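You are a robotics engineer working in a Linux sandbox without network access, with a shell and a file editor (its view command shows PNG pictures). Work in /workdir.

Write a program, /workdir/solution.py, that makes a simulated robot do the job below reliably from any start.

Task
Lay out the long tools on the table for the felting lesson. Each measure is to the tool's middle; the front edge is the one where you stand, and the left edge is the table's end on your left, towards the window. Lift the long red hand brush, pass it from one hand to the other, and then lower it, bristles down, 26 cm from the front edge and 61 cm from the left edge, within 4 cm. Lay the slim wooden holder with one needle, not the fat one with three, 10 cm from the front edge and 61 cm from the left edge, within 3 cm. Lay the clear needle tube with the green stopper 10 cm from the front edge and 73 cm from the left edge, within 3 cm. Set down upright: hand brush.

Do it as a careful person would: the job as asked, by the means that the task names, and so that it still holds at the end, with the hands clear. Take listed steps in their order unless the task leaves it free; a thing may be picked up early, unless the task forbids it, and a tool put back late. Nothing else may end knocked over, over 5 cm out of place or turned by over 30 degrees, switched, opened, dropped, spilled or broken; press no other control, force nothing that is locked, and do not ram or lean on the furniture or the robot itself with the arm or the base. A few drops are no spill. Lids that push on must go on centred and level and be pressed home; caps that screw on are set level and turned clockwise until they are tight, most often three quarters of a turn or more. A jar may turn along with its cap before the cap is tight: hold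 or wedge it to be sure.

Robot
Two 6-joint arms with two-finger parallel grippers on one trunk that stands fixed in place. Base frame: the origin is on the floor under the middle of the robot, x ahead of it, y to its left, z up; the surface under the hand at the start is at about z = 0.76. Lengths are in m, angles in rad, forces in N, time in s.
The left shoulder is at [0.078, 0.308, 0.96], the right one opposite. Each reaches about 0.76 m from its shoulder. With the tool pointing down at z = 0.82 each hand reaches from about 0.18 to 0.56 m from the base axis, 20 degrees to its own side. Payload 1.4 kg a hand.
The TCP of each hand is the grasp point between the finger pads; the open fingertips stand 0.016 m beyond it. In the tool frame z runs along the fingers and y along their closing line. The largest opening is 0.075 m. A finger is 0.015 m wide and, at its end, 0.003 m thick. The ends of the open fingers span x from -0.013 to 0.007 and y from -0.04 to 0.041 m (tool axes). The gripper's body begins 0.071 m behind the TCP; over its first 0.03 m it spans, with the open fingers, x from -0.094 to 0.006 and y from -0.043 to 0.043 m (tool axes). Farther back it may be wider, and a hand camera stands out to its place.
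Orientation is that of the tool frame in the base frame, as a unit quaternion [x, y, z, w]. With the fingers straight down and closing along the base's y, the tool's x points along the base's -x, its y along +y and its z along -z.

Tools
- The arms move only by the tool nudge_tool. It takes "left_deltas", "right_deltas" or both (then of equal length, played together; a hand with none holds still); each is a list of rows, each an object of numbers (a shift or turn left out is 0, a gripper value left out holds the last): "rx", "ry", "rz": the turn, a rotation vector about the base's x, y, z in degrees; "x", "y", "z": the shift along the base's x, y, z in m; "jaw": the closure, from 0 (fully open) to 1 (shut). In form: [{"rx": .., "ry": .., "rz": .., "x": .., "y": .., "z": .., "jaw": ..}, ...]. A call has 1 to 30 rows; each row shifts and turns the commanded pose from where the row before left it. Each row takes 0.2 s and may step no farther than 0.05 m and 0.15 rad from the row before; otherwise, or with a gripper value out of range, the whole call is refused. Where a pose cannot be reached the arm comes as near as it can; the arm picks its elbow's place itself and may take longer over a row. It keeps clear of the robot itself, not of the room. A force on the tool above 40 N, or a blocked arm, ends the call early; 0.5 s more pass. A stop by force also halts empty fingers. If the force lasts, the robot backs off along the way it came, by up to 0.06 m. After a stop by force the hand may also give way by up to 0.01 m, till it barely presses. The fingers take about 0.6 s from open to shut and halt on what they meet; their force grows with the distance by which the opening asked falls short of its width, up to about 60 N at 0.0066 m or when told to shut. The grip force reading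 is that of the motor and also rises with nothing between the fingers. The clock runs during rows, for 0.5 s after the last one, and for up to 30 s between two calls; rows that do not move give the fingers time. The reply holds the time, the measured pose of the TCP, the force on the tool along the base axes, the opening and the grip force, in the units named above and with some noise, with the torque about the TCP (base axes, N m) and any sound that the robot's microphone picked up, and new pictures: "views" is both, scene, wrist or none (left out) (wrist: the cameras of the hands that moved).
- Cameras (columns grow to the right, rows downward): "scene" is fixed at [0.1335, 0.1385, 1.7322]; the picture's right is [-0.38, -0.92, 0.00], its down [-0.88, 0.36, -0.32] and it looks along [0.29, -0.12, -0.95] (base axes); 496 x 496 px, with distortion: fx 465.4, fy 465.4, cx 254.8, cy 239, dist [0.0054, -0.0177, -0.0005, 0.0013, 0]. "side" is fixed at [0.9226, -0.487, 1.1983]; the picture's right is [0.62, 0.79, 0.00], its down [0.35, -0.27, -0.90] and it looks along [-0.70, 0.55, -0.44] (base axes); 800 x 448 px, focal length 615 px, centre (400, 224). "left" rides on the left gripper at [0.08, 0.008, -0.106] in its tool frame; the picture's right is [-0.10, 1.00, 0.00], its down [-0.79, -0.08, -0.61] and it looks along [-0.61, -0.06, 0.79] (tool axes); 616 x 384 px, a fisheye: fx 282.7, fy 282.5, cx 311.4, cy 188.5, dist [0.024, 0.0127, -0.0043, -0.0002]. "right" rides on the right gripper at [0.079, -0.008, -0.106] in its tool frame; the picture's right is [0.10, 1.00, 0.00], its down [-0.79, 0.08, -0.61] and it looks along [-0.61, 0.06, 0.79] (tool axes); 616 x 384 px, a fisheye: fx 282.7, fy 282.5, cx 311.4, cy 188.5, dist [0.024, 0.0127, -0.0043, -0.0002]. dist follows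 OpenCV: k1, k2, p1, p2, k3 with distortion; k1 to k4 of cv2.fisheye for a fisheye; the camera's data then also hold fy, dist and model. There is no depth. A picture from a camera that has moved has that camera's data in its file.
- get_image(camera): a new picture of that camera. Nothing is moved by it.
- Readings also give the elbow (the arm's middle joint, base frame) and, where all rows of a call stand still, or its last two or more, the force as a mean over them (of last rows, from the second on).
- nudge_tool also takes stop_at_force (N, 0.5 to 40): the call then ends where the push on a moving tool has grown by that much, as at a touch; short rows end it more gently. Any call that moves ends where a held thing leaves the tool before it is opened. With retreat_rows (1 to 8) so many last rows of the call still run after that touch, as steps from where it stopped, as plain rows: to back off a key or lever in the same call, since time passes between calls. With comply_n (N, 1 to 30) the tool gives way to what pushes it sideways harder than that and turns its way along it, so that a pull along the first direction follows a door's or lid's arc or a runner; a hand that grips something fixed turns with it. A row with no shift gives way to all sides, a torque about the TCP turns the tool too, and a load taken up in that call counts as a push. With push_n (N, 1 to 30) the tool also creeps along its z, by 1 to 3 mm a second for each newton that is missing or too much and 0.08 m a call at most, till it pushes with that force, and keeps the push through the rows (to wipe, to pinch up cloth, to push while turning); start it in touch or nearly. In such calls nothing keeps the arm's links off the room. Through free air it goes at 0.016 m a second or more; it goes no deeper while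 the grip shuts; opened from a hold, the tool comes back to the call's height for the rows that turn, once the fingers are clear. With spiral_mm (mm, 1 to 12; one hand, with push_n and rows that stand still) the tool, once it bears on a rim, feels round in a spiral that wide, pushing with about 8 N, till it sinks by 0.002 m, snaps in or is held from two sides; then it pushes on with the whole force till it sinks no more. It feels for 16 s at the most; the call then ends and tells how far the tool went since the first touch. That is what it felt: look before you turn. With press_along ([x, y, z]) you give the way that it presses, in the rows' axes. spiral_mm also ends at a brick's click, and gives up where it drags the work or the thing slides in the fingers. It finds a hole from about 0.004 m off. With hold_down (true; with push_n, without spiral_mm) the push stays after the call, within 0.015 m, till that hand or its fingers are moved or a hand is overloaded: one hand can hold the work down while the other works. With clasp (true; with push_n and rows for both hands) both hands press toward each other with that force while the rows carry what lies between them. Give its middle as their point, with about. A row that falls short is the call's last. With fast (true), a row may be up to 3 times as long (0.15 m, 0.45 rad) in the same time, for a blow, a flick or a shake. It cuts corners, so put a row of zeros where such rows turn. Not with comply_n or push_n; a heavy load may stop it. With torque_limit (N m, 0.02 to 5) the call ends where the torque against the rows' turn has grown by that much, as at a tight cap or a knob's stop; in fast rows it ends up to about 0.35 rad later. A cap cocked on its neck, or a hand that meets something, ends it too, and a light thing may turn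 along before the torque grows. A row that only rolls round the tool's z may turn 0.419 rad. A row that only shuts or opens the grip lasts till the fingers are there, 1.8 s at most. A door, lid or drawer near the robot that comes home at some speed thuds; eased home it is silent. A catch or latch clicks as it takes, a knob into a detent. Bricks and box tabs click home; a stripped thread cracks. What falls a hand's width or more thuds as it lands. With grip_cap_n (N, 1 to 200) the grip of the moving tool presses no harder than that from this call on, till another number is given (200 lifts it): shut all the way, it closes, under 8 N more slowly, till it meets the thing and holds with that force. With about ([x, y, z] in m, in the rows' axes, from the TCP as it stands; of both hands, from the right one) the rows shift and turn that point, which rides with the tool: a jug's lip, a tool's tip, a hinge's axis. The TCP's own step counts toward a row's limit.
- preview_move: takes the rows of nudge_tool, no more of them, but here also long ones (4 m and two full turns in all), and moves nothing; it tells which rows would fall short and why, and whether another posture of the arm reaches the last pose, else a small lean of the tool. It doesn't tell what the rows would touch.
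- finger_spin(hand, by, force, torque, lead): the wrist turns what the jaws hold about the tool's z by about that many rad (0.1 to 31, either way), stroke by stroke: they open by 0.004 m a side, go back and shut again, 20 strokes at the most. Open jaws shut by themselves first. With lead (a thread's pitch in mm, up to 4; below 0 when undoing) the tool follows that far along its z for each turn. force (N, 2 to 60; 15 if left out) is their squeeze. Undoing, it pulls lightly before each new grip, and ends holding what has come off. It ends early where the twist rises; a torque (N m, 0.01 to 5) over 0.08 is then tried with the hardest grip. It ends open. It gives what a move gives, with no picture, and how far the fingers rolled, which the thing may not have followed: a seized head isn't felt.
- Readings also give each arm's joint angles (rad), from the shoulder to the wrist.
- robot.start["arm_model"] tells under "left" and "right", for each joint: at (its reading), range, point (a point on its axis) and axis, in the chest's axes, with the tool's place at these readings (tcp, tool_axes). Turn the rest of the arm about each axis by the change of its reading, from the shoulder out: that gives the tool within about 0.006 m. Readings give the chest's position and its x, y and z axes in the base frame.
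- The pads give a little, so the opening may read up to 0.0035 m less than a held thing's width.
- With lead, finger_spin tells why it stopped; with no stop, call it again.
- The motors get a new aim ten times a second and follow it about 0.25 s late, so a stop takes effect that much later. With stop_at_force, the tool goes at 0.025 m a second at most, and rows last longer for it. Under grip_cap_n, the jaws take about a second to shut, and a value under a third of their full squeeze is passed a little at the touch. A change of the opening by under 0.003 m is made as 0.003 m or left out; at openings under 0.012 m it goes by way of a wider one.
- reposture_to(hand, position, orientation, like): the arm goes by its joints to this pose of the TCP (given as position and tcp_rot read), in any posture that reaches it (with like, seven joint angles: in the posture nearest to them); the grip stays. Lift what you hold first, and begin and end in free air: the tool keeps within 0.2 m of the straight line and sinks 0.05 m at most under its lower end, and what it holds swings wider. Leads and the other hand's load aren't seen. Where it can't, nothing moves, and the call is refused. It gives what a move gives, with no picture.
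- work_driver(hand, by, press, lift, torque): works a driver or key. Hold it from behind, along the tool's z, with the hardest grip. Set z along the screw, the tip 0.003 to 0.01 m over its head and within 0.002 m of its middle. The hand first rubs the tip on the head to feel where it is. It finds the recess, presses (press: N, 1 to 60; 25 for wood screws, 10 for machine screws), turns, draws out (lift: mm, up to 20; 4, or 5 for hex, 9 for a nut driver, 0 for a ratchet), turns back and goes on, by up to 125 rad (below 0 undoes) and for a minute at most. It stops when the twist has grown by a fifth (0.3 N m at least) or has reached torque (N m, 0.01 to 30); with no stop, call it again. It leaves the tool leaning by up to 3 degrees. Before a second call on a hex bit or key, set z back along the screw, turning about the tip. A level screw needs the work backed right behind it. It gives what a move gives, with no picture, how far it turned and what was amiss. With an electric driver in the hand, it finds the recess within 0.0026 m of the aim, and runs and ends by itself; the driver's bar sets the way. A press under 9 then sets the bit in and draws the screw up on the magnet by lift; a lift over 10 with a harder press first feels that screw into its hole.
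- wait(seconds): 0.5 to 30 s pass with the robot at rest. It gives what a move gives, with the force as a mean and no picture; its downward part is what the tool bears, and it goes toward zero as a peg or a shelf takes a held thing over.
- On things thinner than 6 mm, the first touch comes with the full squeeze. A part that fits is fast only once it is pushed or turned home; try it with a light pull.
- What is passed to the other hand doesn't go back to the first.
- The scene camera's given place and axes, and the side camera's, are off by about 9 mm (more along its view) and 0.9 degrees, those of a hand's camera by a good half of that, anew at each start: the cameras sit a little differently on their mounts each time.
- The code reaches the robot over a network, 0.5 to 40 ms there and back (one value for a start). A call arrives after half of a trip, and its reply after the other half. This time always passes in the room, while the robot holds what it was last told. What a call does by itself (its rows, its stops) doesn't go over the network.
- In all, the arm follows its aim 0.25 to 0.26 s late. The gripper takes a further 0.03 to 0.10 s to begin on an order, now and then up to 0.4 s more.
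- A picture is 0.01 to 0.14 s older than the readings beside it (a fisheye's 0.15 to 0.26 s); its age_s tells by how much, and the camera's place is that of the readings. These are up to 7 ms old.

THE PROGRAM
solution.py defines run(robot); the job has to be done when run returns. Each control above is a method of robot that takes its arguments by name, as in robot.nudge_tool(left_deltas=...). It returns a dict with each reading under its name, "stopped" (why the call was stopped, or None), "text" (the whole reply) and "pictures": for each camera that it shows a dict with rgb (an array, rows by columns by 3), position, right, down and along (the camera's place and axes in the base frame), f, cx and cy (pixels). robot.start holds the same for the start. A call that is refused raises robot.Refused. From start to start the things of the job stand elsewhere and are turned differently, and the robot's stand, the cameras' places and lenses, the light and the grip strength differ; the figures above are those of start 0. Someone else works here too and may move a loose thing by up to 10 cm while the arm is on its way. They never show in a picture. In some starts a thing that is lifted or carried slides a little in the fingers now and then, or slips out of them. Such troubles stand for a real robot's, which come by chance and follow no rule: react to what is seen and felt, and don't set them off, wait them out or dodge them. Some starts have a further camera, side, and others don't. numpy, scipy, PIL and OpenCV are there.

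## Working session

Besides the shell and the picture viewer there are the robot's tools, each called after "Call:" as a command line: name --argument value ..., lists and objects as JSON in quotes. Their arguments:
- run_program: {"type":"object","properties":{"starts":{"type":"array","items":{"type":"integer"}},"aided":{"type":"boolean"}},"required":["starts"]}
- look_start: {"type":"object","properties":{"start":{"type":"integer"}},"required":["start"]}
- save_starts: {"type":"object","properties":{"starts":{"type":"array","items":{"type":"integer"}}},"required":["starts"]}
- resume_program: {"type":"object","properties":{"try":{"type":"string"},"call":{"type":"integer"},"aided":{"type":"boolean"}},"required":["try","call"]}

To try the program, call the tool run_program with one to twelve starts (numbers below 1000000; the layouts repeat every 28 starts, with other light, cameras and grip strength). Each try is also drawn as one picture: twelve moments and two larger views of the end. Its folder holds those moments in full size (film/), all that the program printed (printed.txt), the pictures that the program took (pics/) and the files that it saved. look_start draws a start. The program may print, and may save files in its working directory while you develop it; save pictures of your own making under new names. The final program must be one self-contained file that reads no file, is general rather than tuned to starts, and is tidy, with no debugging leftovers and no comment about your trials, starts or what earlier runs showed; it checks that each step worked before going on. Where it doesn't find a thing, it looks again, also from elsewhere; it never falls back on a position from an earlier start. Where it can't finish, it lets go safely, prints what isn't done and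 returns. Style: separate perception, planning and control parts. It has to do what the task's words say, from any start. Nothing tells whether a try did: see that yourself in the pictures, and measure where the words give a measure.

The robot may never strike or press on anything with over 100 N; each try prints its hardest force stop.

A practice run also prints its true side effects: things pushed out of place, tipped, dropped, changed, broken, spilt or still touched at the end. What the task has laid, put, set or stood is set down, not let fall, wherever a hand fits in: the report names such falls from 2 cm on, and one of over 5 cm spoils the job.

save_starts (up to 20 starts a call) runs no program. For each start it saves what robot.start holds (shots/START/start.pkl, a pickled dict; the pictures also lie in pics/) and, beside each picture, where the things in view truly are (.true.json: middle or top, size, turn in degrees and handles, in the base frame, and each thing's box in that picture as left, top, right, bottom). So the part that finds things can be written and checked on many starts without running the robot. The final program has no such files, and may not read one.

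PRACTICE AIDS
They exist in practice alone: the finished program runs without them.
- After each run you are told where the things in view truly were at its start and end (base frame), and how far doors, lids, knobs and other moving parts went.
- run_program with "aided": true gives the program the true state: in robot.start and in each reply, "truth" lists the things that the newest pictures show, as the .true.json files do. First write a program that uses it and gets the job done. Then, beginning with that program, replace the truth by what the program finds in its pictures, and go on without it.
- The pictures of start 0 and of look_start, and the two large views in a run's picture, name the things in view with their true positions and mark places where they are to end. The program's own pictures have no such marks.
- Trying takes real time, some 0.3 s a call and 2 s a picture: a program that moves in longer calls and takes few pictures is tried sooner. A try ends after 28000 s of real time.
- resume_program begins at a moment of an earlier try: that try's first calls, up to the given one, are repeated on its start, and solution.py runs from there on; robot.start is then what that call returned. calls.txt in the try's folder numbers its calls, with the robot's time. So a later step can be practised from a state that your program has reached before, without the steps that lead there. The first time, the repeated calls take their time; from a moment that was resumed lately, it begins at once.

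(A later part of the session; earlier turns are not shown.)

Call:
run_program --starts '[617658,434128,505196,262981,488347,373544,244666,973413,14317,97787]' --aided false

```text
start 617658: the program ran to its end; ended at 220 s after 131 calls; force stops 0; side effects: none; picture: runs/039_start617658/film.png
truly, at the start (base frame, m): hand brush middle [0.467, 0.044, 0.799], turned 34.0 degrees; craft table top [0.78, -0.1, 0.76], turned -90.0 degrees; slim wooden needle holder middle [0.38, -0.21, 0.766], turned 0.0 degrees; spare needle tube middle [0.476, -0.201, 0.769], turned -90.0 degrees; needle peg middle [0.379, -0.254, 0.766], turned 0.0 degrees; short felting needle middle [0.38, -0.275, 0.766], turned 0.0 degrees; needle tube stopper middle [0.43, -0.201, 0.769], turned -90.0 degrees; spare felting needle middle [0.478, -0.199, 0.764], turned -90.0 degrees; spare felting needle middle [0.478, -0.201, 0.765], turned -89.0 degrees; kitchen scale tare button middle [0.614, 0.485, 0.779], slid to -0.0 (shut 0.0, open 0.002); lilac wool tuft middle [0.617, 0.4, 0.771]; tool drawer middle [0.499, 0.32, 0.664], slid to 0.0 (shut 0.0, open 0.3); punch cap middle [0.639, -0.227, 0.775], turned -85.0 degrees
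truly, at the end (base frame, m): hand brush middle [0.552, 0.05, 0.799], turned 90.0 degrees; slim wooden needle holder middle [0.383, 0.052, 0.766], turned 90.0 degrees; spare needle tube middle [0.395, -0.07, 0.769], turned -90.0 degrees; needle tube stopper middle [0.348, -0.069, 0.769], turned -90.0 degrees; kitchen scale tare button middle [0.614, 0.485, 0.779], slid to -0.0 (shut 0.0, open 0.002); spare felting needle middle [0.396, -0.071, 0.765], turned -90.0 degrees; spare felting needle middle [0.396, -0.068, 0.764], turned -90.0 degrees; lilac wool tuft middle [0.617, 0.4, 0.771]; notions drawer middle [0.499, -0.52, 0.664], slid to 0.0 (shut 0.0, open 0.3); tool drawer middle [0.499, 0.32, 0.664], slid to 0.0 (shut 0.0, open 0.3)
truly, parts that move: kitchen scale tare button slides from 0 (shut) to 2 (open) mm: -0 at the start, -0 to -0 on the way, -0 at the end; tool drawer slides from 0 (shut) to 300 (open) mm: 0 at the start, 0 to 0 on the way, 0 at the end; notions drawer slides from 0 (shut) to 300 (open) mm: 0 at the start, 0 to 0 on the way, 0 at the end; clear needle guard slides from 0 (shut) to 22 (open) mm: -0 at the start, -0 to -0 on the way, -0 at the end; guard lock collar turns from 0 (shut) to 60 (open) degrees: -0 at the start, -0 to -0 on the way, -0 at the end
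Done: all three tools were seen in their places.

start 434128: the program ran to its end; ended at 224 s after 133 calls; force stops 0; side effects: none; picture: runs/039_start434128/film.png
truly, at the start (base frame, m): hand brush middle [0.437, 0.12, 0.799], turned -95.0 degrees; craft table top [0.78, -0.1, 0.76], turned -90.0 degrees; slim wooden needle holder middle [0.38, -0.21, 0.766], turned 0.0 degrees; spare needle tube middle [0.476, -0.201, 0.769], turned -90.0 degrees; needle peg middle [0.379, -0.254, 0.766], turned 0.0 degrees; needle tube stopper middle [0.43, -0.201, 0.769], turned -90.0 degrees; spare felting needle middle [0.478, -0.199, 0.764], turned -90.0 degrees; spare felting needle middle [0.478, -0.201, 0.765], turned -89.0 degrees; clear needle guard middle [0.668, -0.045, 0.786], slid to -0.0 (shut 0.0, open 0.022); guard lock collar middle [0.676, -0.055, 0.786], turned to -0.0 degrees (shut 0.0, open 60.0); punch cap middle [0.639, -0.227, 0.775], turned -85.0 degrees; tool drawer middle [0.499, 0.32, 0.664], slid to 0.0 (shut 0.0, open 0.3); wooden holder handle middle [0.663, -0.199, 0.773], turned -90.0 degrees; seven-needle felting punch middle [0.694, -0.081, 0.786], turned 36.0 degrees
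truly, at the end (base frame, m): hand brush middle [0.553, 0.045, 0.799], turned -79.0 degrees; craft table top [0.78, -0.1, 0.76], turned -90.0 degrees; slim wooden needle holder middle [0.376, 0.045, 0.766], turned 90.0 degrees; spare needle tube middle [0.393, -0.074, 0.769], turned -90.0 degrees; needle tube stopper middle [0.347, -0.074, 0.769], turned -90.0 degrees; kitchen scale tare button middle [0.614, 0.485, 0.779], slid to -0.0 (shut 0.0, open 0.002); spare felting needle middle [0.395, -0.074, 0.765], turned -89.0 degrees; notions drawer middle [0.499, -0.52, 0.664], slid to 0.0 (shut 0.0, open 0.3); spare felting needle middle [0.395, -0.072, 0.764], turned -90.0 degrees; lilac wool tuft middle [0.617, 0.4, 0.771]; tool drawer middle [0.499, 0.32, 0.664], slid to 0.0 (shut 0.0, open 0.3)
truly, parts that move: clear needle guard slides from 0 (shut) to 22 (open) mm: -0 at the start, -0 to -0 on the way, -0 at the end; guard lock collar turns from 0 (shut) to 60 (open) degrees: -0 at the start, -0 to -0 on the way, -0 at the end; tool drawer slides from 0 (shut) to 300 (open) mm: 0 at the start, 0 to 0 on the way, 0 at the end; kitchen scale tare button slides from 0 (shut) to 2 (open) mm: -0 at the start, -0 to -0 on the way, -0 at the end; notions drawer slides from 0 (shut) to 300 (open) mm: 0 at the start, 0 to 0 on the way, 0 at the end
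Done: all three tools were seen in their places.

start 505196: the program ran to its end; ended at 224 s after 129 calls; force stops 0; side effects: none; picture: runs/039_start505196/film.png
truly, at the start (base frame, m): hand brush middle [0.397, 0.231, 0.799], turned -4.0 degrees; craft table top [0.78, -0.1, 0.76], turned -90.0 degrees; slim wooden needle holder middle [0.38, -0.21, 0.766], turned 0.0 degrees; spare needle tube middle [0.476, -0.201, 0.769], turned -90.0 degrees; needle peg middle [0.379, -0.254, 0.766], turned 0.0 degrees; needle tube stopper middle [0.43, -0.201, 0.769], turned -90.0 degrees; spare felting needle middle [0.478, -0.199, 0.764], turned -90.0 degrees; spare felting needle middle [0.478, -0.201, 0.765], turned -89.0 degrees; punch cap middle [0.639, -0.227, 0.775], turned -85.0 degrees; wooden holder handle middle [0.663, -0.199, 0.773], turned -90.0 degrees; clear needle guard middle [0.668, -0.045, 0.786], slid to -0.0 (shut 0.0, open 0.022); guard lock collar middle [0.676, -0.055, 0.786], turned to -0.0 degrees (shut 0.0, open 60.0); wooden three-needle holder middle [0.695, -0.199, 0.773], turned -90.0 degrees; seven-needle felting punch middle [0.694, -0.081, 0.786], turned 36.0 degrees; holder needle middle [0.73, -0.198, 0.778], turned -90.0 degrees; white foam block middle [0.677, -0.353, 0.77]
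truly, at the end (base frame, m): hand brush middle [0.552, 0.049, 0.799], turned -101.0 degrees; craft table top [0.78, -0.1, 0.76], turned -90.0 degrees; slim wooden needle holder middle [0.38, 0.052, 0.766], turned 90.0 degrees; spare needle tube middle [0.396, -0.068, 0.769], turned -90.0 degrees; kitchen scale tare button middle [0.614, 0.485, 0.779], slid to -0.0 (shut 0.0, open 0.002); needle tube stopper middle [0.349, -0.068, 0.769], turned -90.0 degrees; lilac wool tuft middle [0.617, 0.4, 0.771]; notions drawer middle [0.499, -0.52, 0.664], slid to 0.0 (shut 0.0, open 0.3); tool drawer middle [0.499, 0.32, 0.664], slid to 0.0 (shut 0.0, open 0.3); spare felting needle middle [0.397, -0.069, 0.765], turned -90.0 degrees; spare felting needle middle [0.397, -0.066, 0.764], turned -90.0 degrees
truly, parts that move: clear needle guard slides from 0 (shut) to 22 (open) mm: -0 at the start, -0 to -0 on the way, -0 at the end; guard lock collar turns from 0 (shut) to 60 (open) degrees: -0 at the start, -0 to -0 on the way, -0 at the end; kitchen scale tare button slides from 0 (shut) to 2 (open) mm: -0 at the start, -0 to -0 on the way, -0 at the end; notions drawer slides from 0 (shut) to 300 (open) mm: 0 at the start, 0 to 0 on the way, 0 at the end; tool drawer slides from 0 (shut) to 300 (open) mm: 0 at the start, 0 to 0 on the way, 0 at the end
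Done: all three tools were seen in their places.

start 262981: the program ran to its end; ended at 396 s after 218 calls; force stops 0; side effects: none; picture: runs/039_start262981/film.png
truly, at the start (base frame, m): hand brush middle [0.383, -0.053, 0.799], turned 46.0 degrees; craft table top [0.78, -0.15, 0.76], turned -90.0 degrees; slim wooden needle holder middle [0.38, -0.26, 0.766], turned 0.0 degrees; spare needle tube middle [0.476, -0.251, 0.769], turned -90.0 degrees; needle peg middle [0.379, -0.304, 0.766], turned 0.0 degrees; needle tube stopper middle [0.43, -0.251, 0.769], turned -90.0 degrees; spare felting needle middle [0.478, -0.249, 0.764], turned -90.0 degrees; spare felting needle middle [0.478, -0.251, 0.765], turned -89.0 degrees; punch cap middle [0.639, -0.277, 0.775], turned -85.0 degrees; wooden holder handle middle [0.663, -0.249, 0.773], turned -90.0 degrees; clear needle guard middle [0.668, -0.095, 0.786], slid to -0.0 (shut 0.0, open 0.022); wooden three-needle holder middle [0.695, -0.249, 0.773], turned -90.0 degrees; guard lock collar middle [0.676, -0.105, 0.786], turned to -0.0 degrees (shut 0.0, open 60.0); seven-needle felting punch middle [0.694, -0.131, 0.786], turned 36.0 degrees; white foam block middle [0.677, -0.403, 0.77]; leather thumb guard middle [0.709, -0.287, 0.764]
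truly, at the end (base frame, m): hand brush middle [0.549, 0.003, 0.799], turned 100.0 degrees; craft table top [0.78, -0.15, 0.76], turned -90.0 degrees; slim wooden needle holder middle [0.38, 0.003, 0.766], turned 90.0 degrees; spare needle tube middle [0.394, -0.118, 0.769], turned -91.0 degrees; needle tube stopper middle [0.348, -0.118, 0.769], turned -91.0 degrees; spare felting needle middle [0.396, -0.119, 0.765], turned -91.0 degrees; spare felting needle middle [0.396, -0.116, 0.764], turned -91.0 degrees; kitchen scale tare button middle [0.614, 0.435, 0.779], slid to -0.0 (shut 0.0, open 0.002); lilac wool tuft middle [0.617, 0.35, 0.771]; notions drawer middle [0.499, -0.57, 0.664], slid to 0.0 (shut 0.0, open 0.3); punch cap middle [0.639, -0.277, 0.775], turned -85.0 degrees; tool drawer middle [0.499, 0.27, 0.664], slid to 0.0 (shut 0.0, open 0.3)
truly, parts that move: clear needle guard slides from 0 (shut) to 22 (open) mm: -0 at the start, -0 to -0 on the way, -0 at the end; guard lock collar turns from 0 (shut) to 60 (open) degrees: -0 at the start, -0 to -0 on the way, -0 at the end; kitchen scale tare button slides from 0 (shut) to 2 (open) mm: -0 at the start, -0 to -0 on the way, -0 at the end; notions drawer slides from 0 (shut) to 300 (open) mm: 0 at the start, 0 to 0 on the way, 0 at the end; tool drawer slides from 0 (shut) to 300 (open) mm: 0 at the start, 0 to 0 on the way, 0 at the end
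Setback: the hand brush is not in the right hand.
Done: all three tools were seen in their places.

start 488347: the program ran to its end; ended at 227 s after 132 calls; force stops 0; side effects: none; picture: runs/039_start488347/film.png
truly, at the start (base frame, m): hand brush middle [0.382, 0.123, 0.799], turned -87.0 degrees; craft table top [0.83, -0.1, 0.76], turned -90.0 degrees; slim wooden needle holder middle [0.43, -0.21, 0.766], turned 0.0 degrees; spare needle tube middle [0.526, -0.201, 0.769], turned -90.0 degrees; needle peg middle [0.429, -0.254, 0.766], turned 0.0 degrees; short felting needle middle [0.43, -0.275, 0.766], turned 0.0 degrees; needle tube stopper middle [0.48, -0.201, 0.769], turned -90.0 degrees; spare felting needle middle [0.528, -0.201, 0.765], turned -89.0 degrees; spare felting needle middle [0.528, -0.199, 0.764], turned -90.0 degrees; punch cap middle [0.689, -0.227, 0.775], turned -85.0 degrees; wooden holder handle middle [0.713, -0.199, 0.773], turned -90.0 degrees; tool drawer middle [0.549, 0.32, 0.664], slid to 0.0 (shut 0.0, open 0.3); clear needle guard middle [0.718, -0.045, 0.786], slid to -0.0 (shut 0.0, open 0.022); guard lock collar middle [0.726, -0.055, 0.786], turned to -0.0 degrees (shut 0.0, open 60.0); wooden three-needle holder middle [0.745, -0.199, 0.773], turned -90.0 degrees
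truly, at the end (base frame, m): hand brush middle [0.602, 0.052, 0.799], turned -70.0 degrees; craft table top [0.83, -0.1, 0.76], turned -90.0 degrees; slim wooden needle holder middle [0.43, 0.052, 0.766], turned 90.0 degrees; spare needle tube middle [0.443, -0.068, 0.769], turned -90.0 degrees; needle tube stopper middle [0.397, -0.068, 0.769], turned -90.0 degrees; spare felting needle middle [0.445, -0.069, 0.765], turned -90.0 degrees; spare felting needle middle [0.445, -0.066, 0.764], turned -90.0 degrees; notions drawer middle [0.549, -0.52, 0.664], slid to 0.0 (shut 0.0, open 0.3); kitchen scale tare button middle [0.664, 0.485, 0.779], slid to -0.0 (shut 0.0, open 0.002)
truly, parts that move: tool drawer slides from 0 (shut) to 300 (open) mm: 0 at the start, 0 to 0 on the way, 0 at the end; clear needle guard slides from 0 (shut) to 22 (open) mm: -0 at the start, -0 to -0 on the way, -0 at the end; guard lock collar turns from 0 (shut) to 60 (open) degrees: -0 at the start, -0 to -0 on the way, -0 at the end; kitchen scale tare button slides from 0 (shut) to 2 (open) mm: -0 at the start, -0 to -0 on the way, -0 at the end; notions drawer slides from 0 (shut) to 300 (open) mm: 0 at the start, 0 to 0 on the way, 0 at the end
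Done: all three tools were seen in their places.

start 373544: the program ran to its end; ended at 220 s after 123 calls; force stops 0; side effects: none; picture: runs/039_start373544/film.png
truly, at the start (base frame, m): hand brush middle [0.444, 0.082, 0.799], turned 146.0 degrees; craft table top [0.78, -0.1, 0.76], turned -90.0 degrees; slim wooden needle holder middle [0.38, -0.21, 0.766], turned 0.0 degrees; spare needle tube middle [0.476, -0.201, 0.769], turned -90.0 degrees; needle peg middle [0.379, -0.254, 0.766], turned 0.0 degrees; short felting needle middle [0.38, -0.275, 0.766], turned 0.0 degrees; needle tube stopper middle [0.43, -0.201, 0.769], turned -90.0 degrees; spare felting needle middle [0.478, -0.199, 0.764], turned -90.0 degrees; spare felting needle middle [0.478, -0.201, 0.765], turned -89.0 degrees; tool drawer middle [0.499, 0.32, 0.664], slid to 0.0 (shut 0.0, open 0.3); punch cap middle [0.639, -0.227, 0.775], turned -85.0 degrees; clear needle guard middle [0.668, -0.045, 0.786], slid to -0.0 (shut 0.0, open 0.022)
truly, at the end (base frame, m): hand brush middle [0.554, 0.048, 0.799], turned 79.0 degrees; craft table top [0.78, -0.1, 0.76], turned -90.0 degrees; slim wooden needle holder middle [0.379, 0.046, 0.766], turned 89.0 degrees; spare needle tube middle [0.394, -0.075, 0.769], turned -90.0 degrees; needle tube stopper middle [0.348, -0.075, 0.769], turned -90.0 degrees; kitchen scale tare button middle [0.614, 0.485, 0.779], slid to -0.0 (shut 0.0, open 0.002); spare felting needle middle [0.396, -0.076, 0.765], turned -90.0 degrees; lilac wool tuft middle [0.617, 0.4, 0.771]; spare felting needle middle [0.396, -0.073, 0.764], turned -90.0 degrees; notions drawer middle [0.499, -0.52, 0.664], slid to 0.0 (shut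 0.0, open 0.3); tool drawer middle [0.499, 0.32, 0.664], slid to 0.0 (shut 0.0, open 0.3)
truly, parts that move: tool drawer slides from 0 (shut) to 300 (open) mm: 0 at the start, 0 to 0 on the way, 0 at the end; clear needle guard slides from 0 (shut) to 22 (open) mm: -0 at the start, -0 to -0 on the way, -0 at the end; kitchen scale tare button slides from 0 (shut) to 2 (open) mm: -0 at the start, -0 to -0 on the way, -0 at the end; notions drawer slides from 0 (shut) to 300 (open) mm: 0 at the start, 0 to 0 on the way, 0 at the end; guard lock collar turns from 0 (shut) to 60 (open) degrees: -0 at the start, -0 to -0 on the way, -0 at the end
Done: all three tools were seen in their places.

start 244666: the program ran to its end; ended at 227 s after 126 calls; force stops 0; side effects: none; picture: runs/039_start244666/film.png
truly, at the start (base frame, m): hand brush middle [0.566, 0.06, 0.799], turned 176.0 degrees; slim wooden needle holder middle [0.43, -0.21, 0.766], turned 0.0 degrees; spare needle tube middle [0.526, -0.201, 0.769], turned -90.0 degrees; needle peg middle [0.429, -0.254, 0.766], turned 0.0 degrees; needle tube stopper middle [0.48, -0.201, 0.769], turned -90.0 degrees; spare felting needle middle [0.528, -0.199, 0.764], turned -90.0 degrees; spare felting needle middle [0.528, -0.201, 0.765], turned -89.0 degrees; tool drawer middle [0.549, 0.32, 0.664], slid to 0.0 (shut 0.0, open 0.3)
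truly, at the end (base frame, m): hand brush middle [0.599, 0.052, 0.799], turned -70.0 degrees; slim wooden needle holder middle [0.43, 0.051, 0.766], turned 100.0 degrees; spare needle tube middle [0.443, -0.069, 0.769], turned -90.0 degrees; needle tube stopper middle [0.396, -0.069, 0.769], turned -90.0 degrees; spare felting needle middle [0.444, -0.07, 0.765], turned -89.0 degrees; spare felting needle middle [0.445, -0.066, 0.764], turned -88.0 degrees; notions drawer middle [0.549, -0.52, 0.664], slid to 0.0 (shut 0.0, open 0.3)
truly, parts that move: tool drawer slides from 0 (shut) to 300 (open) mm: 0 at the start, 0 to 0 on the way, 0 at the end; kitchen scale tare button slides from 0 (shut) to 2 (open) mm: -0 at the start, -0 to -0 on the way, -0 at the end; clear needle guard slides from 0 (shut) to 22 (open) mm: -0 at the start, -0 to -0 on the way, -0 at the end; guard lock collar turns from 0 (shut) to 60 (open) degrees: -0 at the start, -0 to -0 on the way, -0 at the end; notions drawer slides from 0 (shut) to 300 (open) mm: 0 at the start, 0 to 0 on the way, 0 at the end
Done: all three tools were seen in their places.

start 973413: the program ran to its end; ended at 213 s after 115 calls; force stops 0; side effects: none; picture: runs/039_start973413/film.png
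truly, at the start (base frame, m): hand brush middle [0.522, 0.128, 0.799], turned 129.0 degrees; craft table top [0.78, -0.15, 0.76], turned -90.0 degrees; slim wooden needle holder middle [0.38, -0.26, 0.766], turned 0.0 degrees; spare needle tube middle [0.476, -0.251, 0.769], turned -90.0 degrees; needle peg middle [0.379, -0.304, 0.766], turned 0.0 degrees; needle tube stopper middle [0.43, -0.251, 0.769], turned -90.0 degrees; short felting needle middle [0.38, -0.325, 0.766], turned 0.0 degrees; spare felting needle middle [0.478, -0.249, 0.764], turned -90.0 degrees; spare felting needle middle [0.478, -0.251, 0.765], turned -89.0 degrees; punch cap middle [0.639, -0.277, 0.775], turned -85.0 degrees; kitchen scale tare button middle [0.614, 0.435, 0.779], slid to -0.0 (shut 0.0, open 0.002); wooden holder handle middle [0.663, -0.249, 0.773], turned -90.0 degrees; lilac wool tuft middle [0.617, 0.35, 0.771]; tool drawer middle [0.499, 0.27, 0.664], slid to 0.0 (shut 0.0, open 0.3); clear needle guard middle [0.668, -0.095, 0.786], slid to -0.0 (shut 0.0, open 0.022); guard lock collar middle [0.676, -0.105, 0.786], turned to -0.0 degrees (shut 0.0, open 60.0)
truly, at the end (base frame, m): hand brush middle [0.551, 0.004, 0.799], turned 80.0 degrees; craft table top [0.78, -0.15, 0.76], turned -90.0 degrees; slim wooden needle holder middle [0.378, 0.002, 0.766], turned 91.0 degrees; spare needle tube middle [0.394, -0.118, 0.769], turned -89.0 degrees; needle tube stopper middle [0.347, -0.118, 0.769], turned -90.0 degrees; spare felting needle middle [0.395, -0.118, 0.765], turned -89.0 degrees; spare felting needle middle [0.395, -0.116, 0.764], turned -90.0 degrees; kitchen scale tare button middle [0.614, 0.435, 0.779], slid to -0.0 (shut 0.0, open 0.002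); lilac wool tuft middle [0.617, 0.35, 0.771]; notions drawer middle [0.499, -0.57, 0.664], slid to 0.0 (shut 0.0, open 0.3); tool drawer middle [0.499, 0.27, 0.664], slid to 0.0 (shut 0.0, open 0.3)
truly, parts that move: kitchen scale tare button slides from 0 (shut) to 2 (open) mm: -0 at the start, -0 to -0 on the way, -0 at the end; tool drawer slides from 0 (shut) to 300 (open) mm: 0 at the start, 0 to 0 on the way, 0 at the end; clear needle guard slides from 0 (shut) to 22 (open) mm: -0 at the start, -0 to -0 on the way, -0 at the end; guard lock collar turns from 0 (shut) to 60 (open) degrees: -0 at the start, -0 to -0 on the way, -0 at the end; notions drawer slides from 0 (shut) to 300 (open) mm: 0 at the start, 0 to 0 on the way, 0 at the end
Done: all three tools were seen in their places.

start 14317: the program ran to its end; ended at 213 s after 124 calls; force stops 0; side effects: none; picture: runs/039_start14317/film.png
truly, at the start (base frame, m): hand brush middle [0.518, 0.098, 0.799], turned 69.0 degrees; craft table top [0.78, -0.15, 0.76], turned -90.0 degrees; slim wooden needle holder middle [0.38, -0.26, 0.766], turned 0.0 degrees; spare needle tube middle [0.476, -0.251, 0.769], turned -90.0 degrees; needle peg middle [0.379, -0.304, 0.766], turned 0.0 degrees; needle tube stopper middle [0.43, -0.251, 0.769], turned -90.0 degrees; short felting needle middle [0.38, -0.325, 0.766], turned 0.0 degrees; spare felting needle middle [0.478, -0.249, 0.764], turned -90.0 degrees; spare felting needle middle [0.478, -0.251, 0.765], turned -89.0 degrees; kitchen scale tare button middle [0.614, 0.435, 0.779], slid to -0.0 (shut 0.0, open 0.002); punch cap middle [0.639, -0.277, 0.775], turned -85.0 degrees; lilac wool tuft middle [0.617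, 0.35, 0.771]; tool drawer middle [0.499, 0.27, 0.664], slid to 0.0 (shut 0.0, open 0.3); wooden holder handle middle [0.663, -0.249, 0.773], turned -90.0 degrees; clear needle guard middle [0.668, -0.095, 0.786], slid to -0.0 (shut 0.0, open 0.022); guard lock collar middle [0.676, -0.105, 0.786], turned to -0.0 degrees (shut 0.0, open 60.0)
truly, at the end (base frame, m): hand brush middle [0.554, -0.003, 0.799], turned 100.0 degrees; craft table top [0.78, -0.15, 0.76], turned -90.0 degrees; slim wooden needle holder middle [0.38, -0.003, 0.766], turned 91.0 degrees; spare needle tube middle [0.394, -0.124, 0.769], turned -89.0 degrees; needle tube stopper middle [0.347, -0.125, 0.769], turned -89.0 degrees; spare felting needle middle [0.395, -0.125, 0.765], turned -89.0 degrees; spare felting needle middle [0.395, -0.122, 0.764], turned -89.0 degrees; kitchen scale tare button middle [0.614, 0.435, 0.779], slid to -0.0 (shut 0.0, open 0.002); lilac wool tuft middle [0.617, 0.35, 0.771]; notions drawer middle [0.499, -0.57, 0.664], slid to 0.0 (shut 0.0, open 0.3); punch cap middle [0.639, -0.277, 0.775], turned -85.0 degrees; tool drawer middle [0.499, 0.27, 0.664], slid to 0.0 (shut 0.0, open 0.3)
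truly, parts that move: kitchen scale tare button slides from 0 (shut) to 2 (open) mm: -0 at the start, -0 to -0 on the way, -0 at the end; tool drawer slides from 0 (shut) to 300 (open) mm: 0 at the start, 0 to 0 on the way, 0 at the end; clear needle guard slides from 0 (shut) to 22 (open) mm: -0 at the start, -0 to -0 on the way, -0 at the end; guard lock collar turns from 0 (shut) to 60 (open) degrees: -0 at the start, -0 to -0 on the way, -0 at the end; notions drawer slides from 0 (shut) to 300 (open) mm: 0 at the start, 0 to 0 on the way, 0 at the end
Done: all three tools were seen in their places.

start 97787: the program ran to its end; ended at 220 s after 124 calls; force stops 0; side effects: none; picture: runs/039_start97787/film.png
truly, at the start (base frame, m): hand brush middle [0.525, 0.206, 0.799], turned -54.0 degrees; craft table top [0.83, -0.15, 0.76], turned -90.0 degrees; slim wooden needle holder middle [0.43, -0.26, 0.766], turned 0.0 degrees; spare needle tube middle [0.526, -0.251, 0.769], turned -90.0 degrees; needle peg middle [0.429, -0.304, 0.766], turned 0.0 degrees; needle tube stopper middle [0.48, -0.251, 0.769], turned -90.0 degrees; short felting needle middle [0.43, -0.325, 0.766], turned 0.0 degrees; spare felting needle middle [0.528, -0.249, 0.764], turned -90.0 degrees; spare felting needle middle [0.528, -0.251, 0.765], turned -89.0 degrees; kitchen scale tare button middle [0.664, 0.435, 0.779], slid to -0.0 (shut 0.0, open 0.002); tool drawer middle [0.549, 0.27, 0.664], slid to 0.0 (shut 0.0, open 0.3); lilac wool tuft middle [0.667, 0.35, 0.771]
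truly, at the end (base frame, m): hand brush middle [0.601, -0.005, 0.799], turned -110.0 degrees; craft table top [0.83, -0.15, 0.76], turned -90.0 degrees; slim wooden needle holder middle [0.431, -0.004, 0.766], turned 90.0 degrees; spare needle tube middle [0.446, -0.124, 0.769], turned -90.0 degrees; needle tube stopper middle [0.399, -0.124, 0.769], turned -90.0 degrees; spare felting needle middle [0.448, -0.124, 0.765], turned -90.0 degrees; spare felting needle middle [0.448, -0.122, 0.764], turned -89.0 degrees
truly, parts that move: kitchen scale tare button slides from 0 (shut) to 2 (open) mm: -0 at the start, -0 to -0 on the way, -0 at the end; tool drawer slides from 0 (shut) to 300 (open) mm: 0 at the start, 0 to 0 on the way, 0 at the end; clear needle guard slides from 0 (shut) to 22 (open) mm: -0 at the start, -0 to -0 on the way, -0 at the end; guard lock collar turns from 0 (shut) to 60 (open) degrees: -0 at the start, -0 to -0 on the way, -0 at the end
Done: all three tools were seen in their places.
```

```bash
cd /workdir && md5sum solution.py dev/final_v2.py && wc -l solution.py && ls runs | tail -15 && cat runs/039_start262981/printed.txt
```

```text
62f590bcf90b2207d2cd3d40b62a3927  solution.py
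62f590bcf90b2207d2cd3d40b62a3927  dev/final_v2.py
1756 solution.py
038_start300203
038_start300405
038_start300506
038_start301617
038_start792799
039_start14317
039_start244666
039_start262981
039_start373544
039_start434128
039_start488347
039_start505196
039_start617658
039_start973413
039_start97787
Setback: the hand brush is not in the right hand.
Done: all three tools were seen in their places.
```

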